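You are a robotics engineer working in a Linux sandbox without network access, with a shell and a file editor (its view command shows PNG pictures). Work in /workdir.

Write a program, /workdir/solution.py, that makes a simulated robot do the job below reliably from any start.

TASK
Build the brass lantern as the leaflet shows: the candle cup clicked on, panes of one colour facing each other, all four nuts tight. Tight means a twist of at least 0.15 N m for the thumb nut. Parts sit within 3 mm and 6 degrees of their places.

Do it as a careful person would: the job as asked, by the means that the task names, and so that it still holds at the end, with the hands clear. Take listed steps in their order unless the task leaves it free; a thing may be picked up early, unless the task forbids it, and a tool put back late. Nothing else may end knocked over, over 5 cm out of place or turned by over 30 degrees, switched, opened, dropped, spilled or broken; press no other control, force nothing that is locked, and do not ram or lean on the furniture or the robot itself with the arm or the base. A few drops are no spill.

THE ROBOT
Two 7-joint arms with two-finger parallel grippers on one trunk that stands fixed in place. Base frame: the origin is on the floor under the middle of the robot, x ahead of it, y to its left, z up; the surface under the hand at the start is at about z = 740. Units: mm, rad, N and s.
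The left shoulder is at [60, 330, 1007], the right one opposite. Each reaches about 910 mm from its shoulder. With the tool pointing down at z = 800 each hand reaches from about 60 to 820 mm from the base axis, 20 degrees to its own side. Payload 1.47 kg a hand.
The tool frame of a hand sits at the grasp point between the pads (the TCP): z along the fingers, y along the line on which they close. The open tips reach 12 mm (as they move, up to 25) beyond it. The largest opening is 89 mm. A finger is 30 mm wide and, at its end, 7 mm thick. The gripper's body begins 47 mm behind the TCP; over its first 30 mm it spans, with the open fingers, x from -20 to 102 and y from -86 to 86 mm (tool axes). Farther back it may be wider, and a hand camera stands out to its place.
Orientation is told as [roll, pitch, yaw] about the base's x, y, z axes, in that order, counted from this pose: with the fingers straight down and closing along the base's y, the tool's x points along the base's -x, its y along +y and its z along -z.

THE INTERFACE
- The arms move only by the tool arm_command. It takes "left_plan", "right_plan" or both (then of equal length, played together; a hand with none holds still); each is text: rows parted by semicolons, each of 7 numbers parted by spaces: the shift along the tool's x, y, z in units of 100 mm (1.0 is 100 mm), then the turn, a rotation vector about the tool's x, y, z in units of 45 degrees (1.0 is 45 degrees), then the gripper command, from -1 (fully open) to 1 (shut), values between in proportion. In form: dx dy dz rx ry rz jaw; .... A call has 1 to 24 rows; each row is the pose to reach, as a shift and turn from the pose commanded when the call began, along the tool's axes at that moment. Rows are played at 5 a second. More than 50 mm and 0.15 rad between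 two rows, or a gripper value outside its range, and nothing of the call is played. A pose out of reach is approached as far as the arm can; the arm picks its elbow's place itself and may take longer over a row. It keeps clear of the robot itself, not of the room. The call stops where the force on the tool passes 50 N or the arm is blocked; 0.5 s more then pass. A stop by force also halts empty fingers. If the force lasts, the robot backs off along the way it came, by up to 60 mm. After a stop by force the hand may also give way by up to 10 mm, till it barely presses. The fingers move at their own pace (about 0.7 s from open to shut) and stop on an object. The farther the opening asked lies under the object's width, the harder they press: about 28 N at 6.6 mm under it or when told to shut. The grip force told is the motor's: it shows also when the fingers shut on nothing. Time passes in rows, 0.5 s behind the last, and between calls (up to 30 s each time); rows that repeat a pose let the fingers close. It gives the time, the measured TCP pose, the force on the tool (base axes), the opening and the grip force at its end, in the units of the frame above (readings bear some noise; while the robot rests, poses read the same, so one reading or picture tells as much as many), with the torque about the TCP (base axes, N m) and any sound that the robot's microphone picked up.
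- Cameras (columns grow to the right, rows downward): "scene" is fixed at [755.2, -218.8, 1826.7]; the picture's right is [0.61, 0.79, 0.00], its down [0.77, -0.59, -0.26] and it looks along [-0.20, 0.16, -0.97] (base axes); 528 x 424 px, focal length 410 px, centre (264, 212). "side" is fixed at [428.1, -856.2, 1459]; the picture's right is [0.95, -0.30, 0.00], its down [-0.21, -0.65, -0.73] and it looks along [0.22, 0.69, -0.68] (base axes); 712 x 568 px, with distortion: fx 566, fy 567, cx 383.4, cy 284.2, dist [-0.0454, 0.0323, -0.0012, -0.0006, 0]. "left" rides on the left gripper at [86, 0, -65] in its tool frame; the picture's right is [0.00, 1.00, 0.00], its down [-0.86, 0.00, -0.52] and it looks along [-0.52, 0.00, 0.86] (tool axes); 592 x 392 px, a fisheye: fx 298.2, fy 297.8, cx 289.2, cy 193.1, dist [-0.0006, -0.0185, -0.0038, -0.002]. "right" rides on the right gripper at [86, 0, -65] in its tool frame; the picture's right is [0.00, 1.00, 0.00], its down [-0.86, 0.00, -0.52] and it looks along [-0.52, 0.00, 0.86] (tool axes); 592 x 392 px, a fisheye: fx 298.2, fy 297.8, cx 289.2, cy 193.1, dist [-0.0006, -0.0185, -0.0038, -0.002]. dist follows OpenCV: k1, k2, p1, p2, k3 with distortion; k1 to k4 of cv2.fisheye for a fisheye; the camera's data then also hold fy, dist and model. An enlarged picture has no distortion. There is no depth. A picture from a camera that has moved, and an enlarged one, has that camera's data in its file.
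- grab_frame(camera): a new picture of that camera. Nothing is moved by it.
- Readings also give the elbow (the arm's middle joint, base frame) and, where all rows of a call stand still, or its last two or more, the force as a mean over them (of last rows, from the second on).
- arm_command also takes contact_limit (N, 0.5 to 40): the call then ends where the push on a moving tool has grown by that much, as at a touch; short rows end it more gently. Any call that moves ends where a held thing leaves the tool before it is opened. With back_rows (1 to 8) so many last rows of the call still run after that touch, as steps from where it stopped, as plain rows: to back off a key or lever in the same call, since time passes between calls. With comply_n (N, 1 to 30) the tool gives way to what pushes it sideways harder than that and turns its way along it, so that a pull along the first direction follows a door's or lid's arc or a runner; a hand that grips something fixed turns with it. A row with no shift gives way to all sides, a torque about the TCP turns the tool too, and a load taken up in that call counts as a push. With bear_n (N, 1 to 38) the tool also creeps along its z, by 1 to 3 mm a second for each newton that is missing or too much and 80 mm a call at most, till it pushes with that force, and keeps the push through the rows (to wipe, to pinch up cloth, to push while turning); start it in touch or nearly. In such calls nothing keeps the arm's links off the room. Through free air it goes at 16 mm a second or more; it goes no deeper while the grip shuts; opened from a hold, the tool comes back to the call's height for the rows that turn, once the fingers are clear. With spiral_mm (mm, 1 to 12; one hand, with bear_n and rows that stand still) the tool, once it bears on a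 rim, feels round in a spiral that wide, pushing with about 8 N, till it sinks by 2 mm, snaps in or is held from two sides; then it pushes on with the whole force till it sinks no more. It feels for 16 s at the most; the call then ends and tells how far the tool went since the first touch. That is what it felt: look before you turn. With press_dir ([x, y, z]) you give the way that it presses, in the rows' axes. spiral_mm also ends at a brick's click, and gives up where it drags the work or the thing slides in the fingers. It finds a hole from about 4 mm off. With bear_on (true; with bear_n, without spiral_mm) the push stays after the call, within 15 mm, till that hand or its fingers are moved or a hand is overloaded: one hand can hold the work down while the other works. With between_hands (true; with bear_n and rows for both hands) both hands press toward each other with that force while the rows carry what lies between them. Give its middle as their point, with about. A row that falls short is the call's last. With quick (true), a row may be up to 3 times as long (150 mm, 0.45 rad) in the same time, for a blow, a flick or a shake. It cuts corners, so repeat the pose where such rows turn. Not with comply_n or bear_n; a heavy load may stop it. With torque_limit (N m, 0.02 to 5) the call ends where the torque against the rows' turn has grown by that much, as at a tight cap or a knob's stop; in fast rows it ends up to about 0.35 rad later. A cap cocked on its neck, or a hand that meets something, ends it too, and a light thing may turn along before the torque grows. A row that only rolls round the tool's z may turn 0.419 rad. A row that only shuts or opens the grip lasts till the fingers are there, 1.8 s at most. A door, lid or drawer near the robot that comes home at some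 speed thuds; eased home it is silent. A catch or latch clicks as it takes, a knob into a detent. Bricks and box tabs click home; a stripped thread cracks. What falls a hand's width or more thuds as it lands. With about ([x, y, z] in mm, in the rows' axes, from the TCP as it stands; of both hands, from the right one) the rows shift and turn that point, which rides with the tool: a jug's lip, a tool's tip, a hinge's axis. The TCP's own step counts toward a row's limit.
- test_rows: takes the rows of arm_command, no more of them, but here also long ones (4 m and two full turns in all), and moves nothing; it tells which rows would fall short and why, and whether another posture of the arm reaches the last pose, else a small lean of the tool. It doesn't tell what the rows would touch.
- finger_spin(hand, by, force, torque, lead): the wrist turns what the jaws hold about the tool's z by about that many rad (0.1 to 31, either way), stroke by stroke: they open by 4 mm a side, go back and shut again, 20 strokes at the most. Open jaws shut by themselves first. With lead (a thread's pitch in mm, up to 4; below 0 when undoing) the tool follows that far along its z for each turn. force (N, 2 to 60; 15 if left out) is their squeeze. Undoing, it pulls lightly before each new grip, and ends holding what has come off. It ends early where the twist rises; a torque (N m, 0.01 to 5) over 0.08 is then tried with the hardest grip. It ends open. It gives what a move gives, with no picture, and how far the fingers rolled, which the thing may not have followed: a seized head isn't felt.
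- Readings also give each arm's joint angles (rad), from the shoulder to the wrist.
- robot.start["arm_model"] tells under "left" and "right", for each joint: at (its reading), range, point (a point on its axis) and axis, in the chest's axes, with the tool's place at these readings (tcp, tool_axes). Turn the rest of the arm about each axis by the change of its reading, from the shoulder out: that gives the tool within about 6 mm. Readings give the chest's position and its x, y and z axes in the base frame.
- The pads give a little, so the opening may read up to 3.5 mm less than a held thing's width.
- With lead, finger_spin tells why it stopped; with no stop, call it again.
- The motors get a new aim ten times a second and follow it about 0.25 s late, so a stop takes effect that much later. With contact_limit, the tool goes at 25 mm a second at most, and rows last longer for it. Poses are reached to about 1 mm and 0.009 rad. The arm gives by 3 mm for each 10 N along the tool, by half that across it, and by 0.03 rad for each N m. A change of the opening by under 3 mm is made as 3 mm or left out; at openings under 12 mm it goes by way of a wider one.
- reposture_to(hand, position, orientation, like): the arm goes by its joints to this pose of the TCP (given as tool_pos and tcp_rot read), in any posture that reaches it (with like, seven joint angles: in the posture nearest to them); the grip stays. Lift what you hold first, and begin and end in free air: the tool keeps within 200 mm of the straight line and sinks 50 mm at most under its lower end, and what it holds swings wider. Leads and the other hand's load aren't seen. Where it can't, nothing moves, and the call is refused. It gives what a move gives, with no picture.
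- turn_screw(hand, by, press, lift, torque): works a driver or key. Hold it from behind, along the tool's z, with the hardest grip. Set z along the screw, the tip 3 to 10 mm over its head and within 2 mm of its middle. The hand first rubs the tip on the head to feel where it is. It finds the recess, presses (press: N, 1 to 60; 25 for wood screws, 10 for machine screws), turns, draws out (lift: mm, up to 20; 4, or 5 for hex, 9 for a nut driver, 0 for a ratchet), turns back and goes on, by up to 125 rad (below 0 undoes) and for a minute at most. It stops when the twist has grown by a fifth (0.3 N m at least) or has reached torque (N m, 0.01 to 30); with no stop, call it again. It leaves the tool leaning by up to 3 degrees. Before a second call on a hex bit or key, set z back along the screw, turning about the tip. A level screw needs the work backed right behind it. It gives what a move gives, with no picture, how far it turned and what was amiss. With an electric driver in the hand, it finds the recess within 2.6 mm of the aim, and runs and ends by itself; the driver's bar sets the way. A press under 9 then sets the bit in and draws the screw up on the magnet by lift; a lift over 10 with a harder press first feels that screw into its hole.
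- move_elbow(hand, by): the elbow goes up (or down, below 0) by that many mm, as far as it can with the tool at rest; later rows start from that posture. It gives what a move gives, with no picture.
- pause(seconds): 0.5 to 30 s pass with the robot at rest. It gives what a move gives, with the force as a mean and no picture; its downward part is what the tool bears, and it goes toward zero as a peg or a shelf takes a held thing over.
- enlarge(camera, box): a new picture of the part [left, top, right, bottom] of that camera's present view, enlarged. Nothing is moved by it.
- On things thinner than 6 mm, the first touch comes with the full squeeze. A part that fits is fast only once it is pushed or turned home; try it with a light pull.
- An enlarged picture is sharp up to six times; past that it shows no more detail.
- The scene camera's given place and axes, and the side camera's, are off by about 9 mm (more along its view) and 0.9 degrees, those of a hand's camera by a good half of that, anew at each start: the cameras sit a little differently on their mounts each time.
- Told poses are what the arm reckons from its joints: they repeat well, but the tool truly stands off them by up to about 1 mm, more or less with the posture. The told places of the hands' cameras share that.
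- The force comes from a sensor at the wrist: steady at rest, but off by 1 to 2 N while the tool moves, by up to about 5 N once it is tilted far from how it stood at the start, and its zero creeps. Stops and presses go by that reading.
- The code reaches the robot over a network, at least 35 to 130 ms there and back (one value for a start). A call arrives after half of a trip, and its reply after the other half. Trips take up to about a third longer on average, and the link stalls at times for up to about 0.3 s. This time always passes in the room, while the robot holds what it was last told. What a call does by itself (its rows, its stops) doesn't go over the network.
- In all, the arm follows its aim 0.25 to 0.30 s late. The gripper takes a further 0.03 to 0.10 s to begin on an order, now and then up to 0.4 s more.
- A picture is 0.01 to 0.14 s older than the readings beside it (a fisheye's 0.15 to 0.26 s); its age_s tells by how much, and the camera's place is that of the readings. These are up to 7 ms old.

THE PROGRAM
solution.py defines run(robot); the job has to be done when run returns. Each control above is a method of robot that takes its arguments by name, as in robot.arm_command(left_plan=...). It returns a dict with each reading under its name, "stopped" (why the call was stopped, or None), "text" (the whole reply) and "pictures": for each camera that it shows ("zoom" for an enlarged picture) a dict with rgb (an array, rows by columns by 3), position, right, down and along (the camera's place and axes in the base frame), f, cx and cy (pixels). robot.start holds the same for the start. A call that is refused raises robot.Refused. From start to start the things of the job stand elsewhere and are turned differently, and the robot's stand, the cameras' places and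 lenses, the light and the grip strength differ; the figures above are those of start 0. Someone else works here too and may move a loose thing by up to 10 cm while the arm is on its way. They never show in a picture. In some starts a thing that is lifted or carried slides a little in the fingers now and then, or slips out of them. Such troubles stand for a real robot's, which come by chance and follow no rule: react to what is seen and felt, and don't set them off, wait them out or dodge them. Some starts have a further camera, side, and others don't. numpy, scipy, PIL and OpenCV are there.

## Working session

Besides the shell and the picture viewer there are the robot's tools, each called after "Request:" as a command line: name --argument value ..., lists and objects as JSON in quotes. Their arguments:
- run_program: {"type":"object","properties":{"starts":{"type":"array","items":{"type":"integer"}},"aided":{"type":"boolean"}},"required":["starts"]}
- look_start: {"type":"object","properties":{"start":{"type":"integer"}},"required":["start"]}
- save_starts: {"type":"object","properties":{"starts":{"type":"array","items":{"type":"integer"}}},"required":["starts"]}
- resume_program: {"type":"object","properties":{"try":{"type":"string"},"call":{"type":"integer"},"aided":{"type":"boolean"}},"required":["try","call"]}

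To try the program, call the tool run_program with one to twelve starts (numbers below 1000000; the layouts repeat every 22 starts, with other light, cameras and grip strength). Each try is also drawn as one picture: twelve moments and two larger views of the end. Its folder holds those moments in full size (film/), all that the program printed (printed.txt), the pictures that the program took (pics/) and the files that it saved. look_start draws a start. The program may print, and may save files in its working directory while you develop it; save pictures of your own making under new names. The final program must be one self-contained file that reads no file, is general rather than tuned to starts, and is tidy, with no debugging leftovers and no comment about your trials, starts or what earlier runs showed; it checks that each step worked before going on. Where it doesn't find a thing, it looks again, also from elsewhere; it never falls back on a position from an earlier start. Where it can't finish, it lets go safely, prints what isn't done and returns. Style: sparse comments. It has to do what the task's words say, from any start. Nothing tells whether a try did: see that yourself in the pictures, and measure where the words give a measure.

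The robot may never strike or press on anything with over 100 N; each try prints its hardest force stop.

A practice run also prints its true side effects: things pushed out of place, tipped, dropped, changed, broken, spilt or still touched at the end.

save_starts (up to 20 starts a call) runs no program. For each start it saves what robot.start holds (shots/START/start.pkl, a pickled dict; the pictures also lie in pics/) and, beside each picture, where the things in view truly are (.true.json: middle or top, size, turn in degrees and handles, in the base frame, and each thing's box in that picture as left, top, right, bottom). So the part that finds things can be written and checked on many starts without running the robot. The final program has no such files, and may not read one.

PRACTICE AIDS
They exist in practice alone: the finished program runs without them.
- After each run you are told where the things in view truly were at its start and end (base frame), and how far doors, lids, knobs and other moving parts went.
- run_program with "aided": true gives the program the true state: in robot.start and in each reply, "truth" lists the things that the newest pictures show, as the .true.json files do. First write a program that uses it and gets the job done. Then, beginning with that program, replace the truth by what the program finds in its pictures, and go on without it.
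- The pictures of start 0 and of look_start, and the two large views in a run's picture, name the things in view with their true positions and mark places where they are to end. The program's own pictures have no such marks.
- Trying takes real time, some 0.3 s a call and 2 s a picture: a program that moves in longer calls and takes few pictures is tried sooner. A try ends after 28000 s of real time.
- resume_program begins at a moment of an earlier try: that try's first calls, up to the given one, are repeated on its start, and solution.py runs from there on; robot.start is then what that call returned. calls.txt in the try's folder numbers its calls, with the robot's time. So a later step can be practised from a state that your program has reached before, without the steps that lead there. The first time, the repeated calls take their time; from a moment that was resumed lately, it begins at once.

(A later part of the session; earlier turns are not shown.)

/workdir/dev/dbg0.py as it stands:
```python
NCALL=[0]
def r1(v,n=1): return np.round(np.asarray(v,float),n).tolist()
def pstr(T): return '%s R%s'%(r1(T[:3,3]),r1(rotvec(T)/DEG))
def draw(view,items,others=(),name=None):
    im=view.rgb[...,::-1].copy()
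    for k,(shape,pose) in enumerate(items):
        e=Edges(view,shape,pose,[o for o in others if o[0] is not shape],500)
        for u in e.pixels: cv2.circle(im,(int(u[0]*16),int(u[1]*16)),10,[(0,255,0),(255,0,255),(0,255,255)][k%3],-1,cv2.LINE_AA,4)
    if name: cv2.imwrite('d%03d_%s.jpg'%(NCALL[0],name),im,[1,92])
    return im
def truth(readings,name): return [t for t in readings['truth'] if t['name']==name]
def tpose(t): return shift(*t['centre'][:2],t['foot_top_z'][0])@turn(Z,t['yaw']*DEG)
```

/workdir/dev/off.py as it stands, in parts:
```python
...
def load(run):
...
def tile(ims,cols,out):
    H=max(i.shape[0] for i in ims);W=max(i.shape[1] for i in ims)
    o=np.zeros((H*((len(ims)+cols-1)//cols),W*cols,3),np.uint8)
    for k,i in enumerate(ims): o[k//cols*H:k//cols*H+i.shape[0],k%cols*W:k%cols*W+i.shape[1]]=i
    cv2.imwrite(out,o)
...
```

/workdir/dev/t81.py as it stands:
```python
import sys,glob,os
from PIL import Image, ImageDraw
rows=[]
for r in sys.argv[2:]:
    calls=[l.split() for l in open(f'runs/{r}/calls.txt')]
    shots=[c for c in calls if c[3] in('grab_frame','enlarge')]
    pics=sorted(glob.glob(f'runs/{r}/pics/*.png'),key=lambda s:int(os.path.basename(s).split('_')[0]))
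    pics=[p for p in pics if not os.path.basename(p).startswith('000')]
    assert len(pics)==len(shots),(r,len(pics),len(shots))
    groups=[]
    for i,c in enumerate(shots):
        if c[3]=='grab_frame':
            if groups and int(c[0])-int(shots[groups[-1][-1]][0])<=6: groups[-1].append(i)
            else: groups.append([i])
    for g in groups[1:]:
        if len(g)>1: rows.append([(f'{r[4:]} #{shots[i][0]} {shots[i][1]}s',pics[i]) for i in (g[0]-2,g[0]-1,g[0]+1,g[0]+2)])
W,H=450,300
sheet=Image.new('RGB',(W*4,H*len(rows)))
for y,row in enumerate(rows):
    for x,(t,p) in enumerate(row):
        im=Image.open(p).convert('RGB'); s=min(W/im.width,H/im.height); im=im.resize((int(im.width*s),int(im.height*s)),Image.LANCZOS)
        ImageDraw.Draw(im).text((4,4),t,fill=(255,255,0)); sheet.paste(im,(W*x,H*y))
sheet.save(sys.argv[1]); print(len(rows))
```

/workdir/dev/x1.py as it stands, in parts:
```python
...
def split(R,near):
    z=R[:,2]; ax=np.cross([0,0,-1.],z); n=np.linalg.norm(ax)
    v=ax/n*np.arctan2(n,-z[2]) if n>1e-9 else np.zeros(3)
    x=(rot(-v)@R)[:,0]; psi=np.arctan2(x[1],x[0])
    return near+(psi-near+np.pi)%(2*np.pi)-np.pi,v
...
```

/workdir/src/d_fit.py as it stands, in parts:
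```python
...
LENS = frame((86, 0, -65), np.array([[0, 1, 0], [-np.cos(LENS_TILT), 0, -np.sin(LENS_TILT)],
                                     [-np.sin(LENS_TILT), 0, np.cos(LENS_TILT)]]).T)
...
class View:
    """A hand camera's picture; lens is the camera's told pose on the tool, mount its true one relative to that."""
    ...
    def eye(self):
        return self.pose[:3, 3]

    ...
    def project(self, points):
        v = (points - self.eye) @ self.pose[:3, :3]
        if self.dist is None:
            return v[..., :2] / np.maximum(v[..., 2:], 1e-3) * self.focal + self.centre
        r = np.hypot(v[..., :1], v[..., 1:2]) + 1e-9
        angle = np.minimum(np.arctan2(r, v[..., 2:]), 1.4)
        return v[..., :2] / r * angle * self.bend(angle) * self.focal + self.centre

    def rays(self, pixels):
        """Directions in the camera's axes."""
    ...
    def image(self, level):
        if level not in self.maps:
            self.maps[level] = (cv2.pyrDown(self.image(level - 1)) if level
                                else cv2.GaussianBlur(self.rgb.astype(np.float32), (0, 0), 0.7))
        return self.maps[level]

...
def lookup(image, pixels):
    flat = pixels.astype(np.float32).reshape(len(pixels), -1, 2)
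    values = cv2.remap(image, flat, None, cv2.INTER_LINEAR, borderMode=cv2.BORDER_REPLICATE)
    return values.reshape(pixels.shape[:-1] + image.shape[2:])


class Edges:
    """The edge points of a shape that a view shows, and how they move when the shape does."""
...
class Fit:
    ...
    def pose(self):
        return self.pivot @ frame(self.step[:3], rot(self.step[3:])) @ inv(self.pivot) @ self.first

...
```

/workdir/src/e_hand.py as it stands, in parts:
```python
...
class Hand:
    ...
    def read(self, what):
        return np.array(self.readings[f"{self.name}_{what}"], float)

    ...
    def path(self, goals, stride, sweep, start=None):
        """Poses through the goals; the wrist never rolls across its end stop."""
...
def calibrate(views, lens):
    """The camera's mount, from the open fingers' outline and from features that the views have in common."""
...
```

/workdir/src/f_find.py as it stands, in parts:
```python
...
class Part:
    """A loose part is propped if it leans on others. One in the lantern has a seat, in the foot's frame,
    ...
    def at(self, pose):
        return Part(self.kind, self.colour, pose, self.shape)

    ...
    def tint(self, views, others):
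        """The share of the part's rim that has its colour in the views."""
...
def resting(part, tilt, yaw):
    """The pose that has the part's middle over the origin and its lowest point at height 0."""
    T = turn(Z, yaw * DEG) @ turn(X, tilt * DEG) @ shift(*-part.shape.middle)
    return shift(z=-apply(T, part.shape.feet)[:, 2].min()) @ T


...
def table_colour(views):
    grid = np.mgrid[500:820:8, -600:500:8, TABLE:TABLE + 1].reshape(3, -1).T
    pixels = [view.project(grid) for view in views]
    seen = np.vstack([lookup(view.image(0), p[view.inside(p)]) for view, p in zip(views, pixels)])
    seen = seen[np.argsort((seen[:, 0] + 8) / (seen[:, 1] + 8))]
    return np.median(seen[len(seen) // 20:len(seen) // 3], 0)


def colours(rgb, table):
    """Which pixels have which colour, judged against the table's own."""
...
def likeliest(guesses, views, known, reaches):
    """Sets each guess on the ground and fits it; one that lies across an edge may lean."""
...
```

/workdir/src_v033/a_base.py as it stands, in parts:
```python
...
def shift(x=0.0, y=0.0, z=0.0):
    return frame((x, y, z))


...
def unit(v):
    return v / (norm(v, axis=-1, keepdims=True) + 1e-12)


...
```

View /workdir/v/rec_d.png

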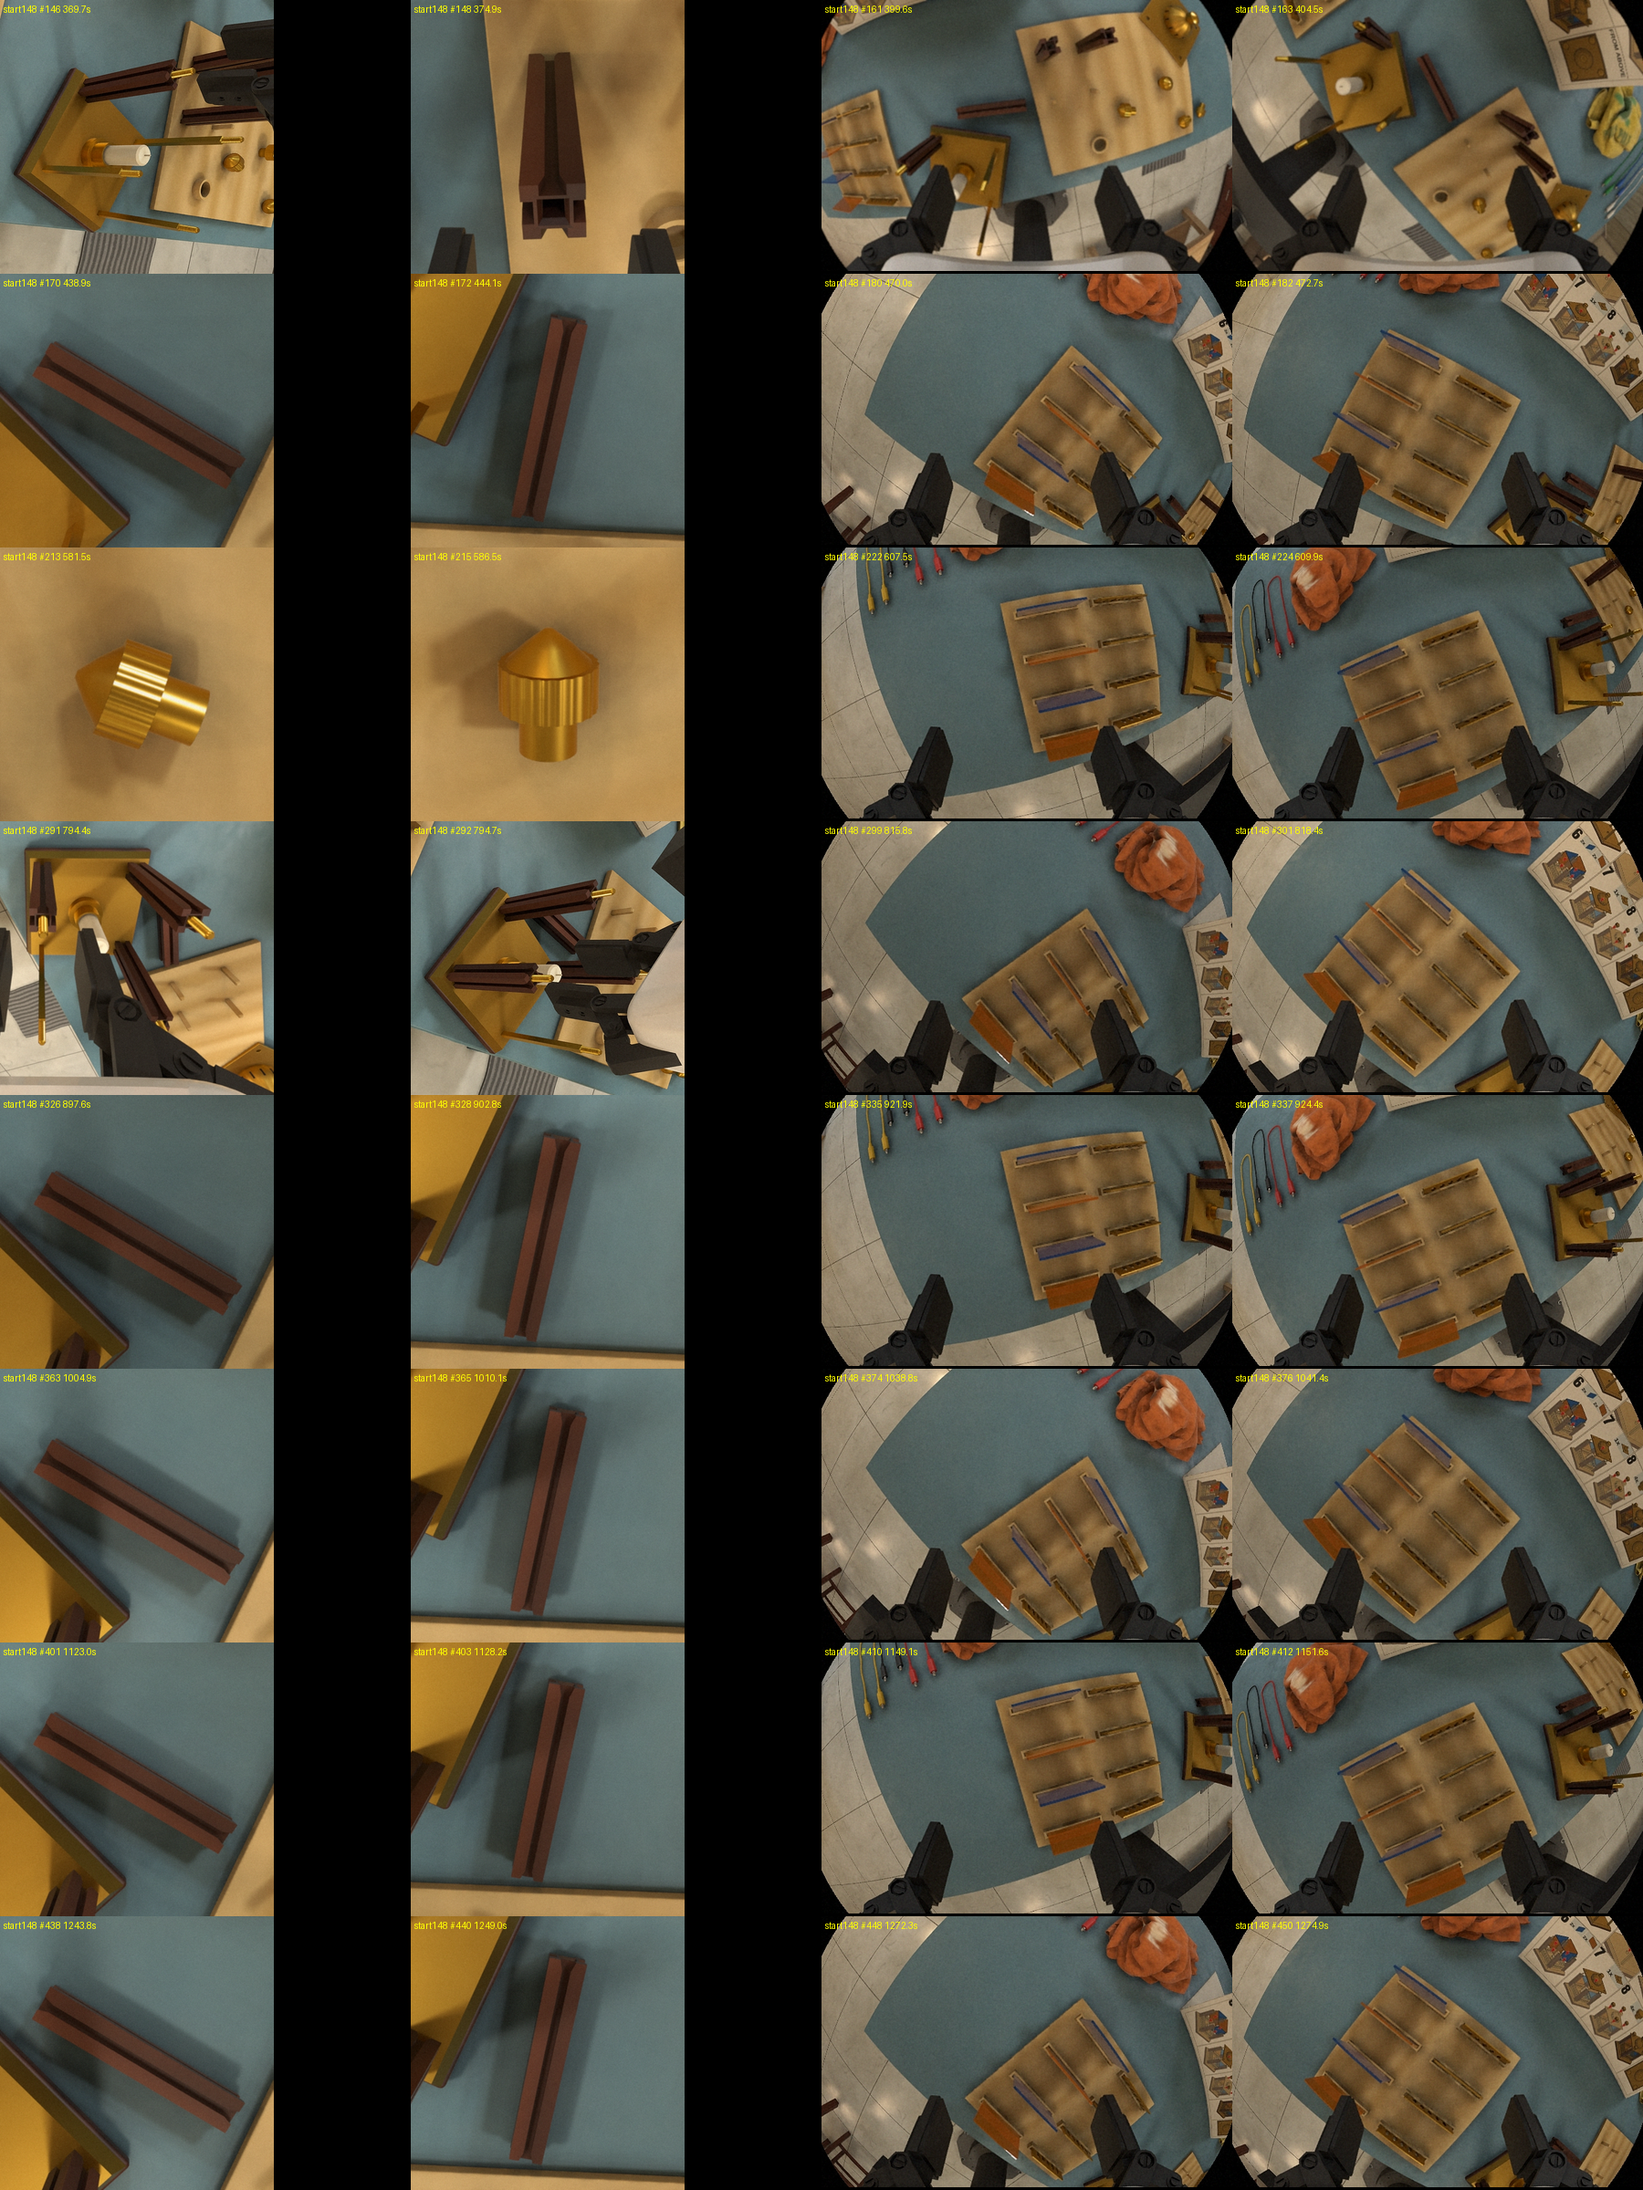

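```bash
cd /workdir; nproc; python3 - <<'E'
import glob,os
r='034_start148'
calls=[l.split() for l in open(f'runs/{r}/calls.txt')]
shots=[c for c in calls if c[3] in('grab_frame','enlarge')]
pics=[p for p in sorted(glob.glob(f'runs/{r}/pics/*.png'),key=lambda s:int(os.path.basename(s).split('_')[0])) if not os.path.basename(p).startswith('000')]
print(' '.join(f"{c[0]}:{os.path.basename(p)[:-4]}" for c,p in zip(shots,pics) if int(c[0])<300))
E
cat runs/034_start148/pics/$(ls runs/034_start148/pics | grep json | sed -n 8p)
```

```text
2
6:009_left 9:013_left 11:016_left 14:020_left 16:022_left 19:026_right 21:029_right 23:031_right 26:035_right 28:038_right 31:042_right 33:045_zoom 35:047_zoom 37:050_zoom 40:054_zoom 42:056_zoom 46:061_zoom 49:065_zoom 51:068_zoom 53:070_zoom 56:074_zoom 58:076_zoom 60:079_zoom 63:083_zoom 65:085_zoom 67:088_zoom 69:090_zoom 76:098_zoom 83:106_zoom 90:114_right 92:117_zoom 98:123_zoom 100:125_zoom 103:129_zoom 110:137_zoom 111:138_zoom 113:140_zoom 119:147_zoom 120:148_zoom 123:151_zoom 129:157_zoom 130:158_zoom 132:161_zoom 138:167_zoom 139:168_zoom 145:175_zoom 146:176_zoom 148:178_zoom 159:190_right 161:192_right 163:195_right 165:197_right 168:201_zoom 170:203_zoom 172:205_zoom 177:211_left 180:214_left 182:216_left 185:220_left 187:222_left 190:225_right 192:227_right 194:229_right 197:233_right 199:235_right 202:238_right 204:241_zoom 206:243_zoom 208:245_zoom 211:248_zoom 213:250_zoom 215:253_zoom 219:257_left 222:260_left 224:262_left 227:265_left 229:268_left 234:273_right 236:275_right 238:277_right 241:281_right 243:283_right 246:286_right 248:289_zoom 250:291_zoom 252:293_zoom 255:296_zoom 257:298_zoom 259:300_zoom 261:303_zoom 267:309_zoom 269:311_zoom 275:317_zoom 276:318_zoom 278:320_zoom 284:327_zoom 285:328_zoom 291:334_zoom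 292:335_zoom 296:339_left 299:342_left
{"position": [641.0, 164.1, 1037.7], "right": [-1.0, -0.0055, 0.0019], "down": [-0.0044, 0.9318, 0.3627], "along": [-0.0037, 0.3627, -0.9318], "f": 298.2, "cx": 289.2, "cy": 193.1, "fy": 297.8, "dist": [-0.0006, -0.0185, -0.0038, -0.002], "model": "fisheye", "age_s": 0.238}
```

```bash
cd /workdir; cat > dev/t82.py <<'E'
exec(open('/workdir/dev/off.py').read())
r='034_start148'
def P(name):
    f=f'/workdir/runs/{r}/pics/{name}.png'; d=json.load(open(f[:-3]+'json')); d['rgb']=cv2.imread(f)[...,::-1].copy()
    for k in('position','right','down','along','dist'):
        if k in d: d[k]=np.array(d[k])
    return d
own=[View(P(n),LENS,np.eye(4)) for n in '026_right 029_right 031_right 035_right 038_right 042_right'.split()]
if os.path.exists('m148.pkl'): mount=pickle.load(open('m148.pkl','rb'))
else: mount=calibrate(own,LENS); pickle.dump(mount,open('m148.pkl','wb'))
for v in own: v.pose=v.told@mount
table=table_colour(own); print('table',table)
names=sorted([os.path.basename(f)[:-4] for f in glob.glob(f'/workdir/runs/{r}/pics/*_zoom.png')],key=lambda s:int(s.split('_')[0]))
for trio in (['201_zoom','203_zoom','205_zoom'],['248_zoom'][:0] or names[-3:]):
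    views=[View(P(n),LENS,mount,89,table) for n in trio]
    s=Part('post','dark')
    part=likeliest([s.at(shift(661,-81,740)@resting(s,90,y)) for y in range(0,180,7)],views,[],(2.5,1.5,1,0.6))
    print(trio,'score',part.score,'tint',[round(part.tint([v],[]),2) for v in views],part.middle)
    for v in views:
        pts=Edges(v,part.shape,part.pose).points
        rgb=lookup(v.image(0),v.project(pts+2.5*unit(part.middle-pts)))
        R,G,B=np.moveaxis(np.log((rgb+8)/(table+8)),-1,0); warm,red=R-B,R-G
        print('  r',np.percentile(R,[10,50,90]).round(2),'warm',np.percentile(warm,[10,50,90]).round(2),'red-margin',np.percentile(red-0.2-0.27*warm,[10,50,90]).round(2),'img median',np.median(v.rgb.reshape(-1,3),0))
E
time python3 dev/t82.py
```

```text
table [73.96333  86.33388  84.687225]
['201_zoom', '203_zoom', '205_zoom'] score 0.5315951588576573 tint [np.float64(0.38), np.float64(0.3), np.float64(0.33)] [660.6766003  -80.12185277 748.55557824]
  r [-0.43 -0.17  0.17] warm [0.43 0.82 0.99] red-margin [0.03 0.13 0.19] img median [87. 90. 81.]
  r [-0.35 -0.1   0.16] warm [0.39 0.78 0.95] red-margin [-0.01  0.13  0.18] img median [83. 92. 78.]
  r [-0.41  0.03  0.16] warm [0.73 0.84 0.96] red-margin [0.11 0.16 0.19] img median [85. 94. 74.]
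['526_zoom', '528_zoom', '530_zoom'] score 0.544786225339696 tint [np.float64(0.44), np.float64(0.28), np.float64(0.3)] [660.58929185 -80.30793054 749.2576802 ]
  r [-0.46 -0.22  0.12] warm [0.43 0.83 0.99] red-margin [0.03 0.14 0.19] img median [81. 84. 80.]
  r [-0.29 -0.04  0.22] warm [0.39 0.77 0.92] red-margin [-0.    0.12  0.18] img median [ 89. 101.  88.]
  r [-0.36  0.09  0.26] warm [0.69 0.83 0.94] red-margin [0.1  0.15 0.19] img median [ 93. 107.  89.]
real	0m5.031s
user	0m6.616s
sys	0m0.267s
```

```bash
cd /workdir; cat > dev/t83.py <<'E'
exec(open('/workdir/dev/off.py').read())
def P(f):
    d=json.load(open(f[:-3]+'json')); d['rgb']=cv2.imread(f)[...,::-1].copy()
    for k in('position','right','down','along','dist'):
        if k in d: d[k]=np.array(d[k])
    return d
ims=[]
for r,extra in (('034_start148',['192_right','205_zoom']),('034_start149',[]),('033_start143',[]),('033_start21',[]),('033_start139',[]),('034_start146',[])):
    fs=sorted(glob.glob(f'/workdir/runs/{r}/pics/*_left.png'))[1:6]; gs=sorted(glob.glob(f'/workdir/runs/{r}/pics/*_right.png'))[1:7]
    tl,tr=(table_colour([View(P(f),LENS,np.eye(4)) for f in x]) for x in (fs,gs))
    for f,t in [(fs[1],tl)]+[(f'/workdir/runs/{r}/pics/{e}.png',tr) for e in extra]+([(fs[3],tl)] if r[-3:]=='148' else []):
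        rgb=cv2.GaussianBlur(P(f)['rgb'].astype(np.float32),(0,0),0.7)
        R,G,B=np.moveaxis(np.log((rgb+8)/(t+8)),-1,0); warm,red=R-B,R-G
        old=colours(rgb,t)['dark']; new=(warm>0.65)&(warm<1.1)&(red>0.27+0.27*warm)&(R<0.4)&~old
        im=rgb[...,::-1].astype(np.uint8).copy(); im[old]=(255,0,255); im[new]=(0,255,0)
        ims.append(cv2.resize(im,(592,392)))
tile(ims,3,'/workdir/v/mask.png')
E
python3 dev/t83.py; python3 dev/t81.py v/rec_e.png 034_start149
```

```text
9
```

View /workdir/v/mask.png

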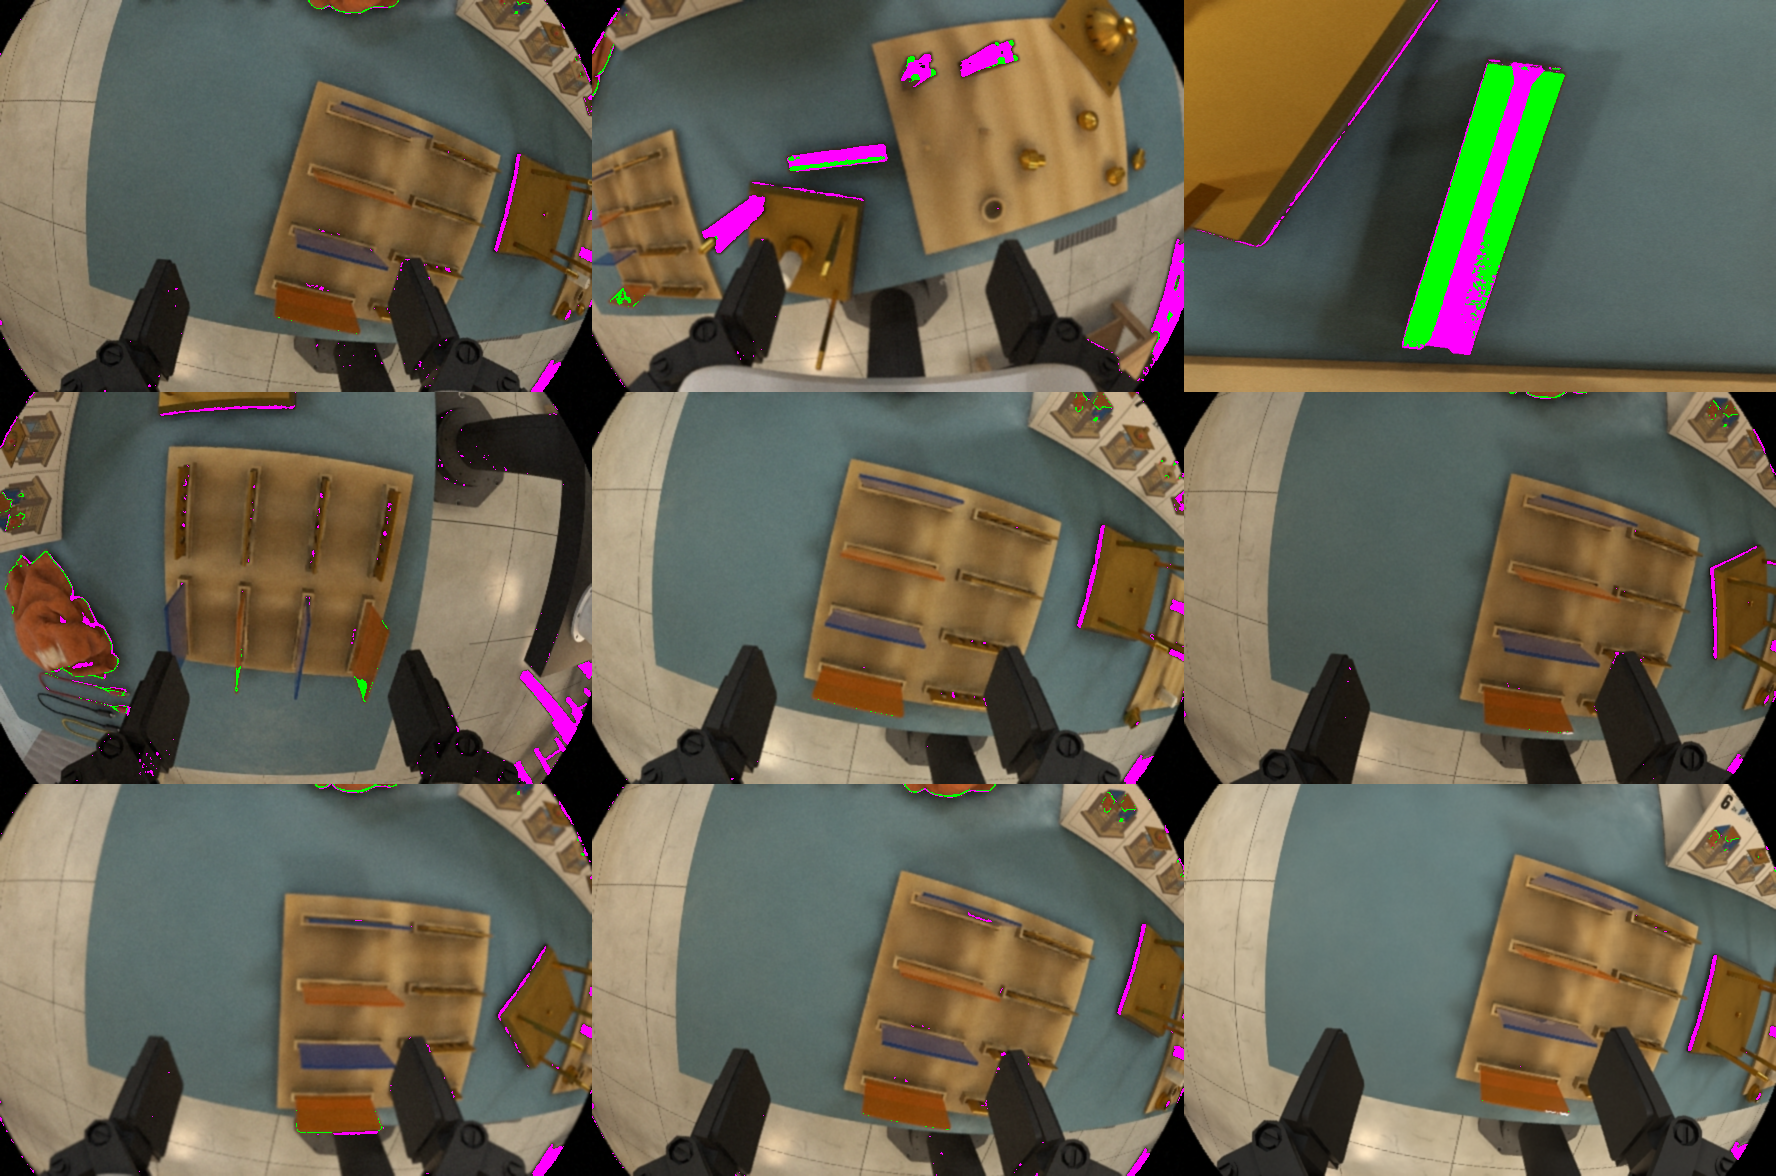

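View /workdir/v/rec_e.png

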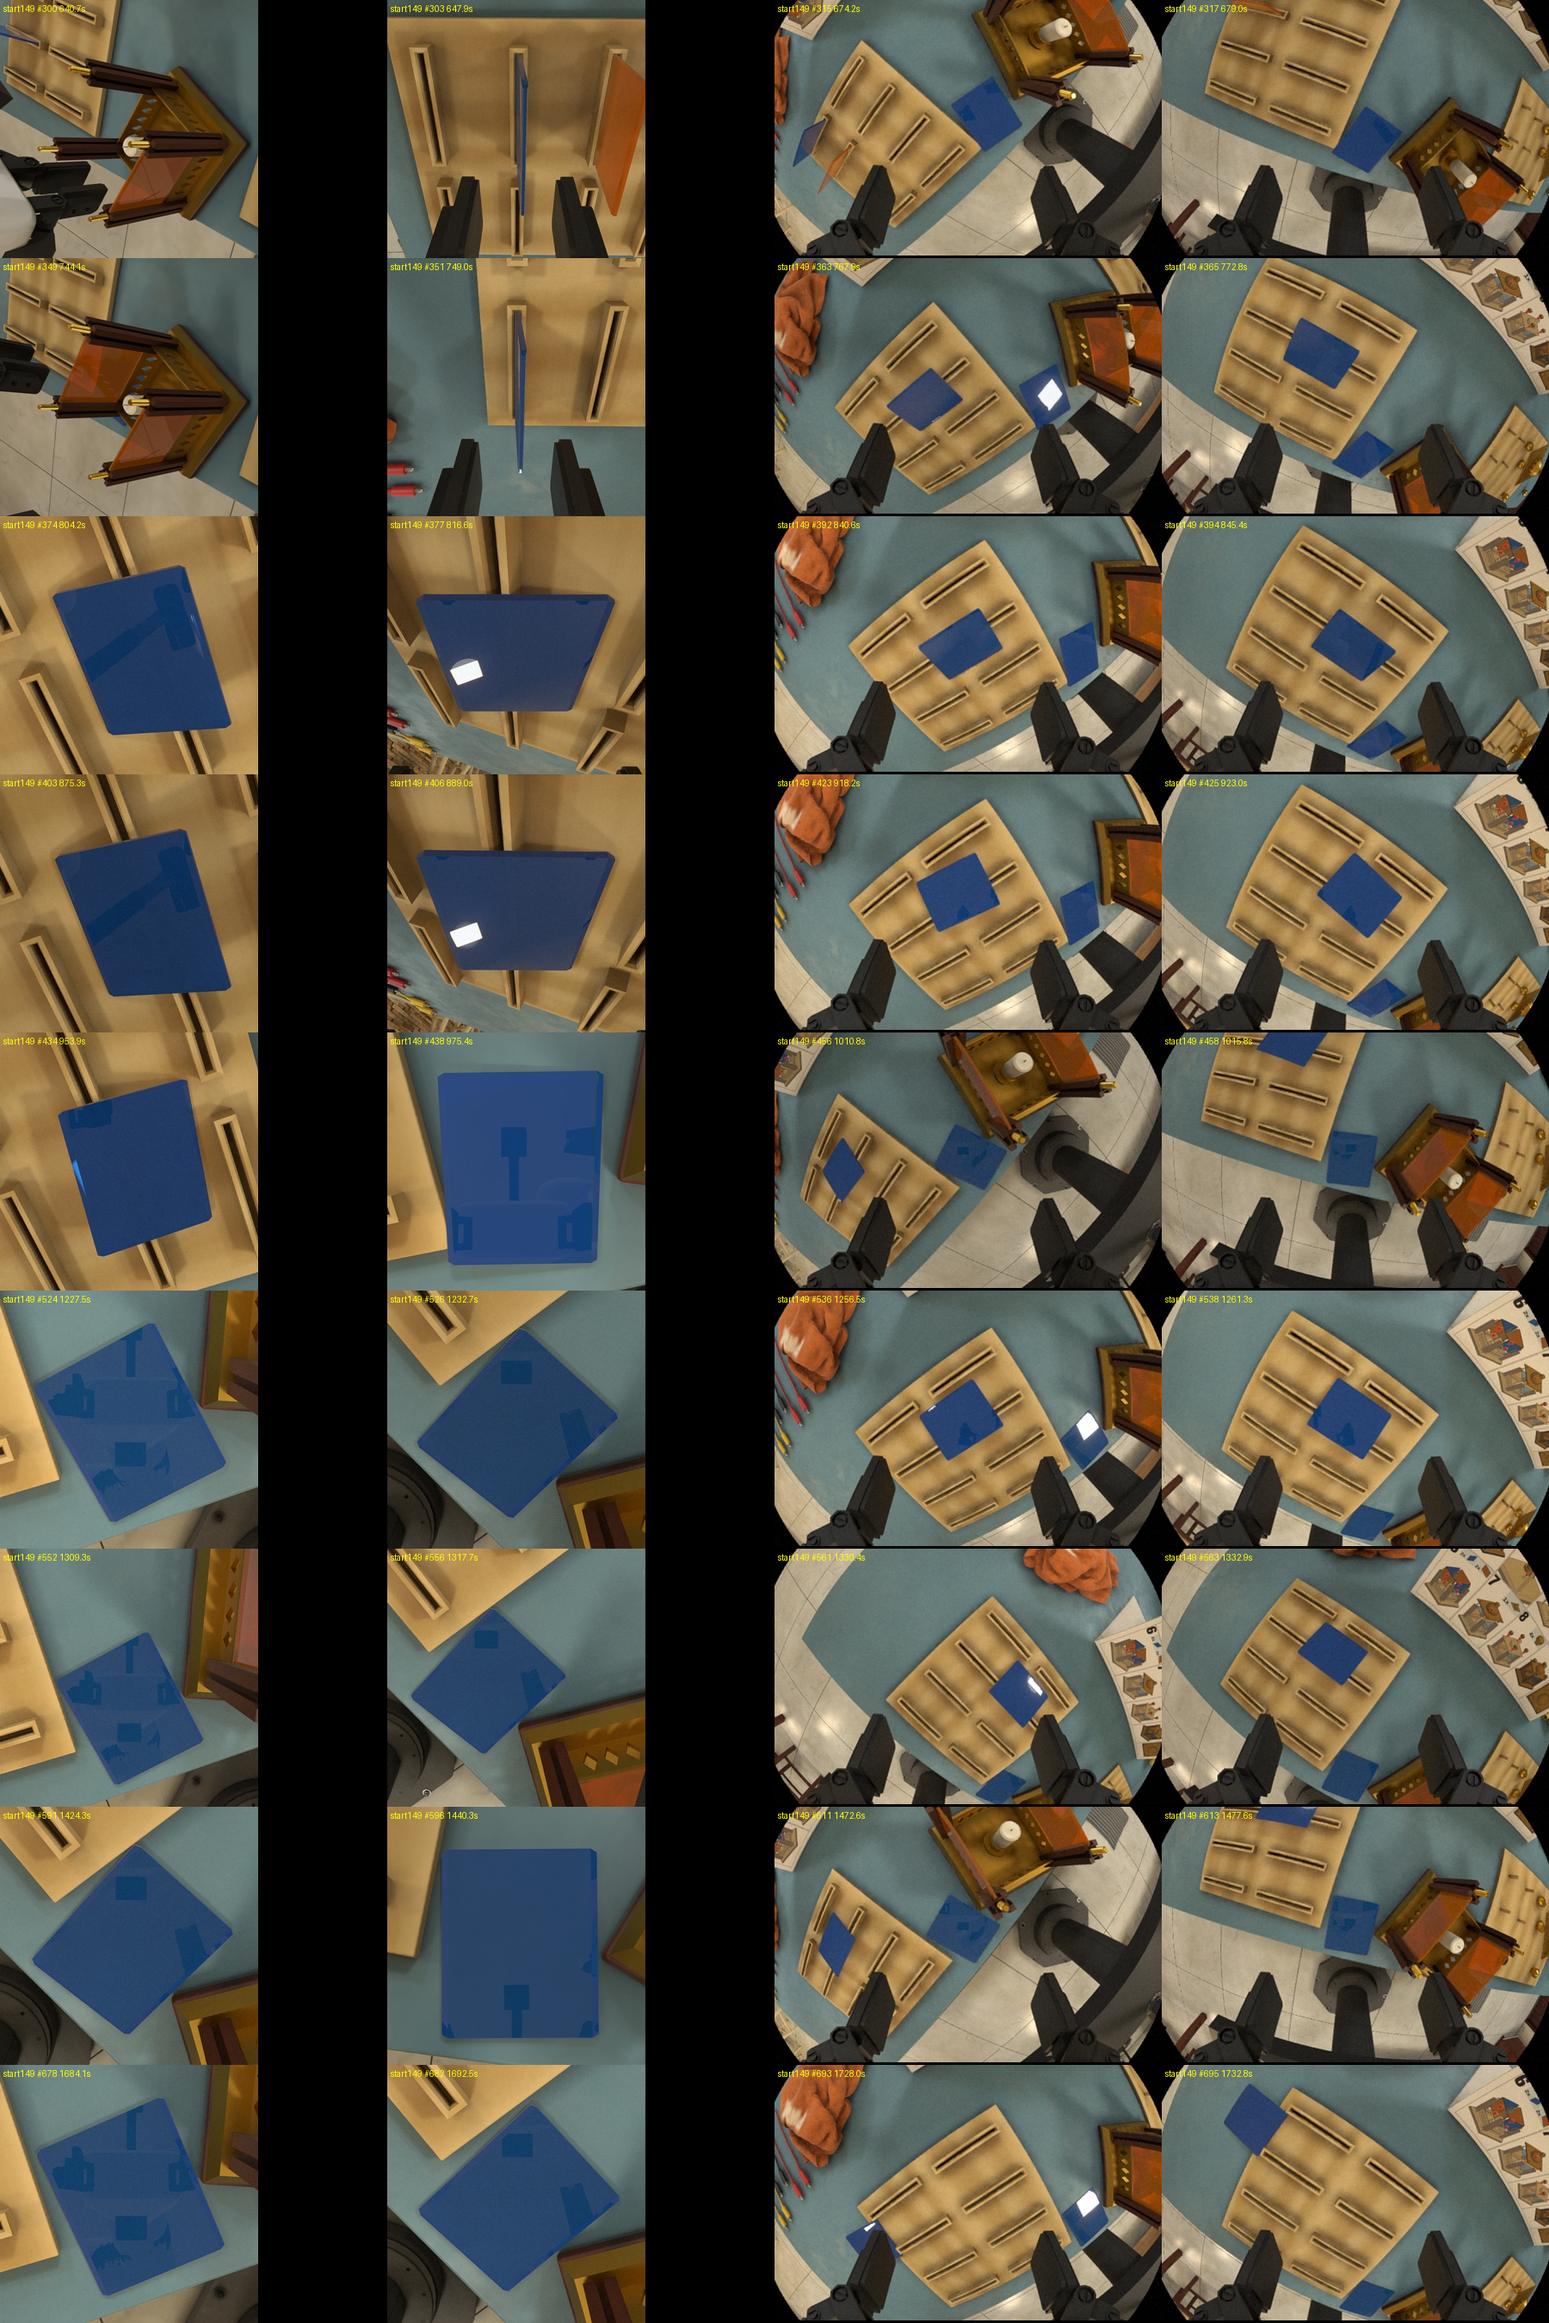

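```bash
cd /workdir; cat > dev/t84.py <<'E'
exec(open('/workdir/dev/off.py').read())
r='034_start149'
def P(f):
    d=json.load(open(f[:-3]+'json')); d['rgb']=cv2.imread(f)[...,::-1].copy()
    for k in('position','right','down','along','dist'):
        if k in d: d[k]=np.array(d[k])
    return d
calls=[l.split() for l in open(f'/workdir/runs/{r}/calls.txt')]
shots=[int(c[0]) for c in calls if c[3] in('grab_frame','enlarge')]
pics=[p for p in sorted(glob.glob(f'/workdir/runs/{r}/pics/*.png'),key=lambda s:int(os.path.basename(s).split('_')[0])) if not os.path.basename(p).startswith('000')]
F=dict(zip(shots,pics))
own=[View(P(f),LENS,np.eye(4)) for f in pics[:5]]
mount=calibrate(own,LENS)
for v in own: v.pose=v.told@mount
table=table_colour(own); print('table',table)
print([(n,os.path.basename(F[n])[4:-4]) for n in shots if 450<n<700 and 'zoom' in F[n]])
s=Part('pane','blue')
def stats(views,part):
    for v in views:
        pts=Edges(v,part.shape,part.pose).points
        if len(pts)<6: continue
        rgb=lookup(v.image(0),v.project(pts+2.5*unit(part.middle-pts)))
        R,G,B=np.moveaxis(np.log((rgb+8)/(table+8)),-1,0); warm,red=R-B,R-G
        q=lambda x:np.percentile(x,[10,50,90]).round(2)
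        print('   tint %.2f'%part.tint([v],[]),'r',q(R),'warm',q(warm),'red-margin',q(red-0.09-0.5*warm))
views=[View(P(F[n]),LENS,mount,89,table) for n in (522,524,526) if n in F]
v=views[1]; d=v.pose[:3,:3]@v.rays(np.array([v.rgb.shape[1::-1]])/2)[0]; c=v.eye+d*(741-v.eye[2])/d[2]; print(c)
part=likeliest([s.at(shift(c[0]+a,c[1]+b,740)@resting(s,90,y)) for y in range(0,180,10) for a in(-5,5) for b in (-5,5)],views,[],(2.5,1.5,1,0.6))
print('score',part.score,part.middle); stats(views,part)
print('wide'); stats([View(P(F[n]),LENS,mount,89,table) for n in (454,456,458,460,534,536,538,540) if n in F],part)
print('zoom'); stats([View(P(F[n]),LENS,mount,89,table) for n in (552,554,556,678,680,682) if n in F],part)
ims=[]
for n in (456,458,524,526,556,538):
    rgb=cv2.GaussianBlur(P(F[n])['rgb'].astype(np.float32),(0,0),0.7); m=colours(rgb,table)['blue']
    im=rgb[...,::-1].astype(np.uint8).copy(); im[m]=(255,0,255); ims.append(cv2.resize(im,(592,392)))
tile(ims,3,'/workdir/v/mask2.png')
E
time python3 dev/t84.py
```

```text
table [ 91.84722  109.926186 106.88722 ]
[(522, 'zoom'), (524, 'zoom'), (526, 'zoom'), (543, 'zoom'), (545, 'zoom'), (547, 'zoom'), (550, 'zoom'), (552, 'zoom'), (556, 'zoom'), (587, 'zoom'), (589, 'zoom'), (591, 'zoom'), (596, 'zoom'), (676, 'zoom'), (678, 'zoom'), (682, 'zoom')]
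[541.62404561 153.94975497 741.        ]
score 0.5705857717626369 [538.13777084 154.21403063 741.17514437]
   tint 0.37 r [-0.82 -0.61 -0.25] warm [-0.79 -0.61  0.87] red-margin [-0.23 -0.01  0.08]
   tint 0.32 r [-0.97 -0.58 -0.44] warm [-1.03 -0.66 -0.58] red-margin [-0.13 -0.02  0.07]
   tint 0.32 r [-1.03 -0.81 -0.67] warm [-0.97 -0.73 -0.61] red-margin [-0.08 -0.03  0.04]
wide
   tint 0.26 r [-0.85 -0.61 -0.47] warm [-0.78 -0.59  0.37] red-margin [-0.04 -0.01  0.05]
   tint 0.23 r [-1.08 -0.84 -0.69] warm [-0.91 -0.68 -0.55] red-margin [-0.07 -0.02  0.04]
   tint 0.29 r [-1.05 -0.83 -0.69] warm [-0.91 -0.69 -0.59] red-margin [-0.1  -0.02  0.03]
   tint 0.12 r [-1.15 -0.88 -0.77] warm [-0.95 -0.72 -0.57] red-margin [-0.08 -0.04  0.  ]
   tint 0.29 r [-0.82 -0.75 -0.6 ] warm [-0.78 -0.65 -0.59] red-margin [-0.07 -0.03  0.03]
   tint 0.81 r [-0.61 -0.52  0.63] warm [-0.57 -0.46  0.08] red-margin [-0.02  0.01  0.04]
   tint 0.27 r [-0.84 -0.63 -0.3 ] warm [-0.77 -0.56 -0.26] red-margin [-0.08 -0.02  0.03]
   tint 0.36 r [-0.66 -0.55 -0.31] warm [-0.63 -0.54 -0.22] red-margin [-0.05 -0.01  0.02]
zoom
   tint 0.31 r [-1.09 -0.63 -0.5 ] warm [-1.11 -0.66 -0.59] red-margin [-0.12 -0.01  0.07]
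   tint 0.32 r [-0.95 -0.73 -0.61] warm [-0.97 -0.72 -0.61] red-margin [-0.07 -0.03  0.04]
   tint 0.21 r [-1.16 -0.63 -0.47] warm [-1.15 -0.65 -0.51] red-margin [-0.2  -0.03  0.04]
   tint 0.25 r [-0.8  -0.68 -0.21] warm [-0.81 -0.7  -0.18] red-margin [-0.08 -0.04  0.04]
real	0m3.690s
user	0m4.683s
sys	0m0.152s
```

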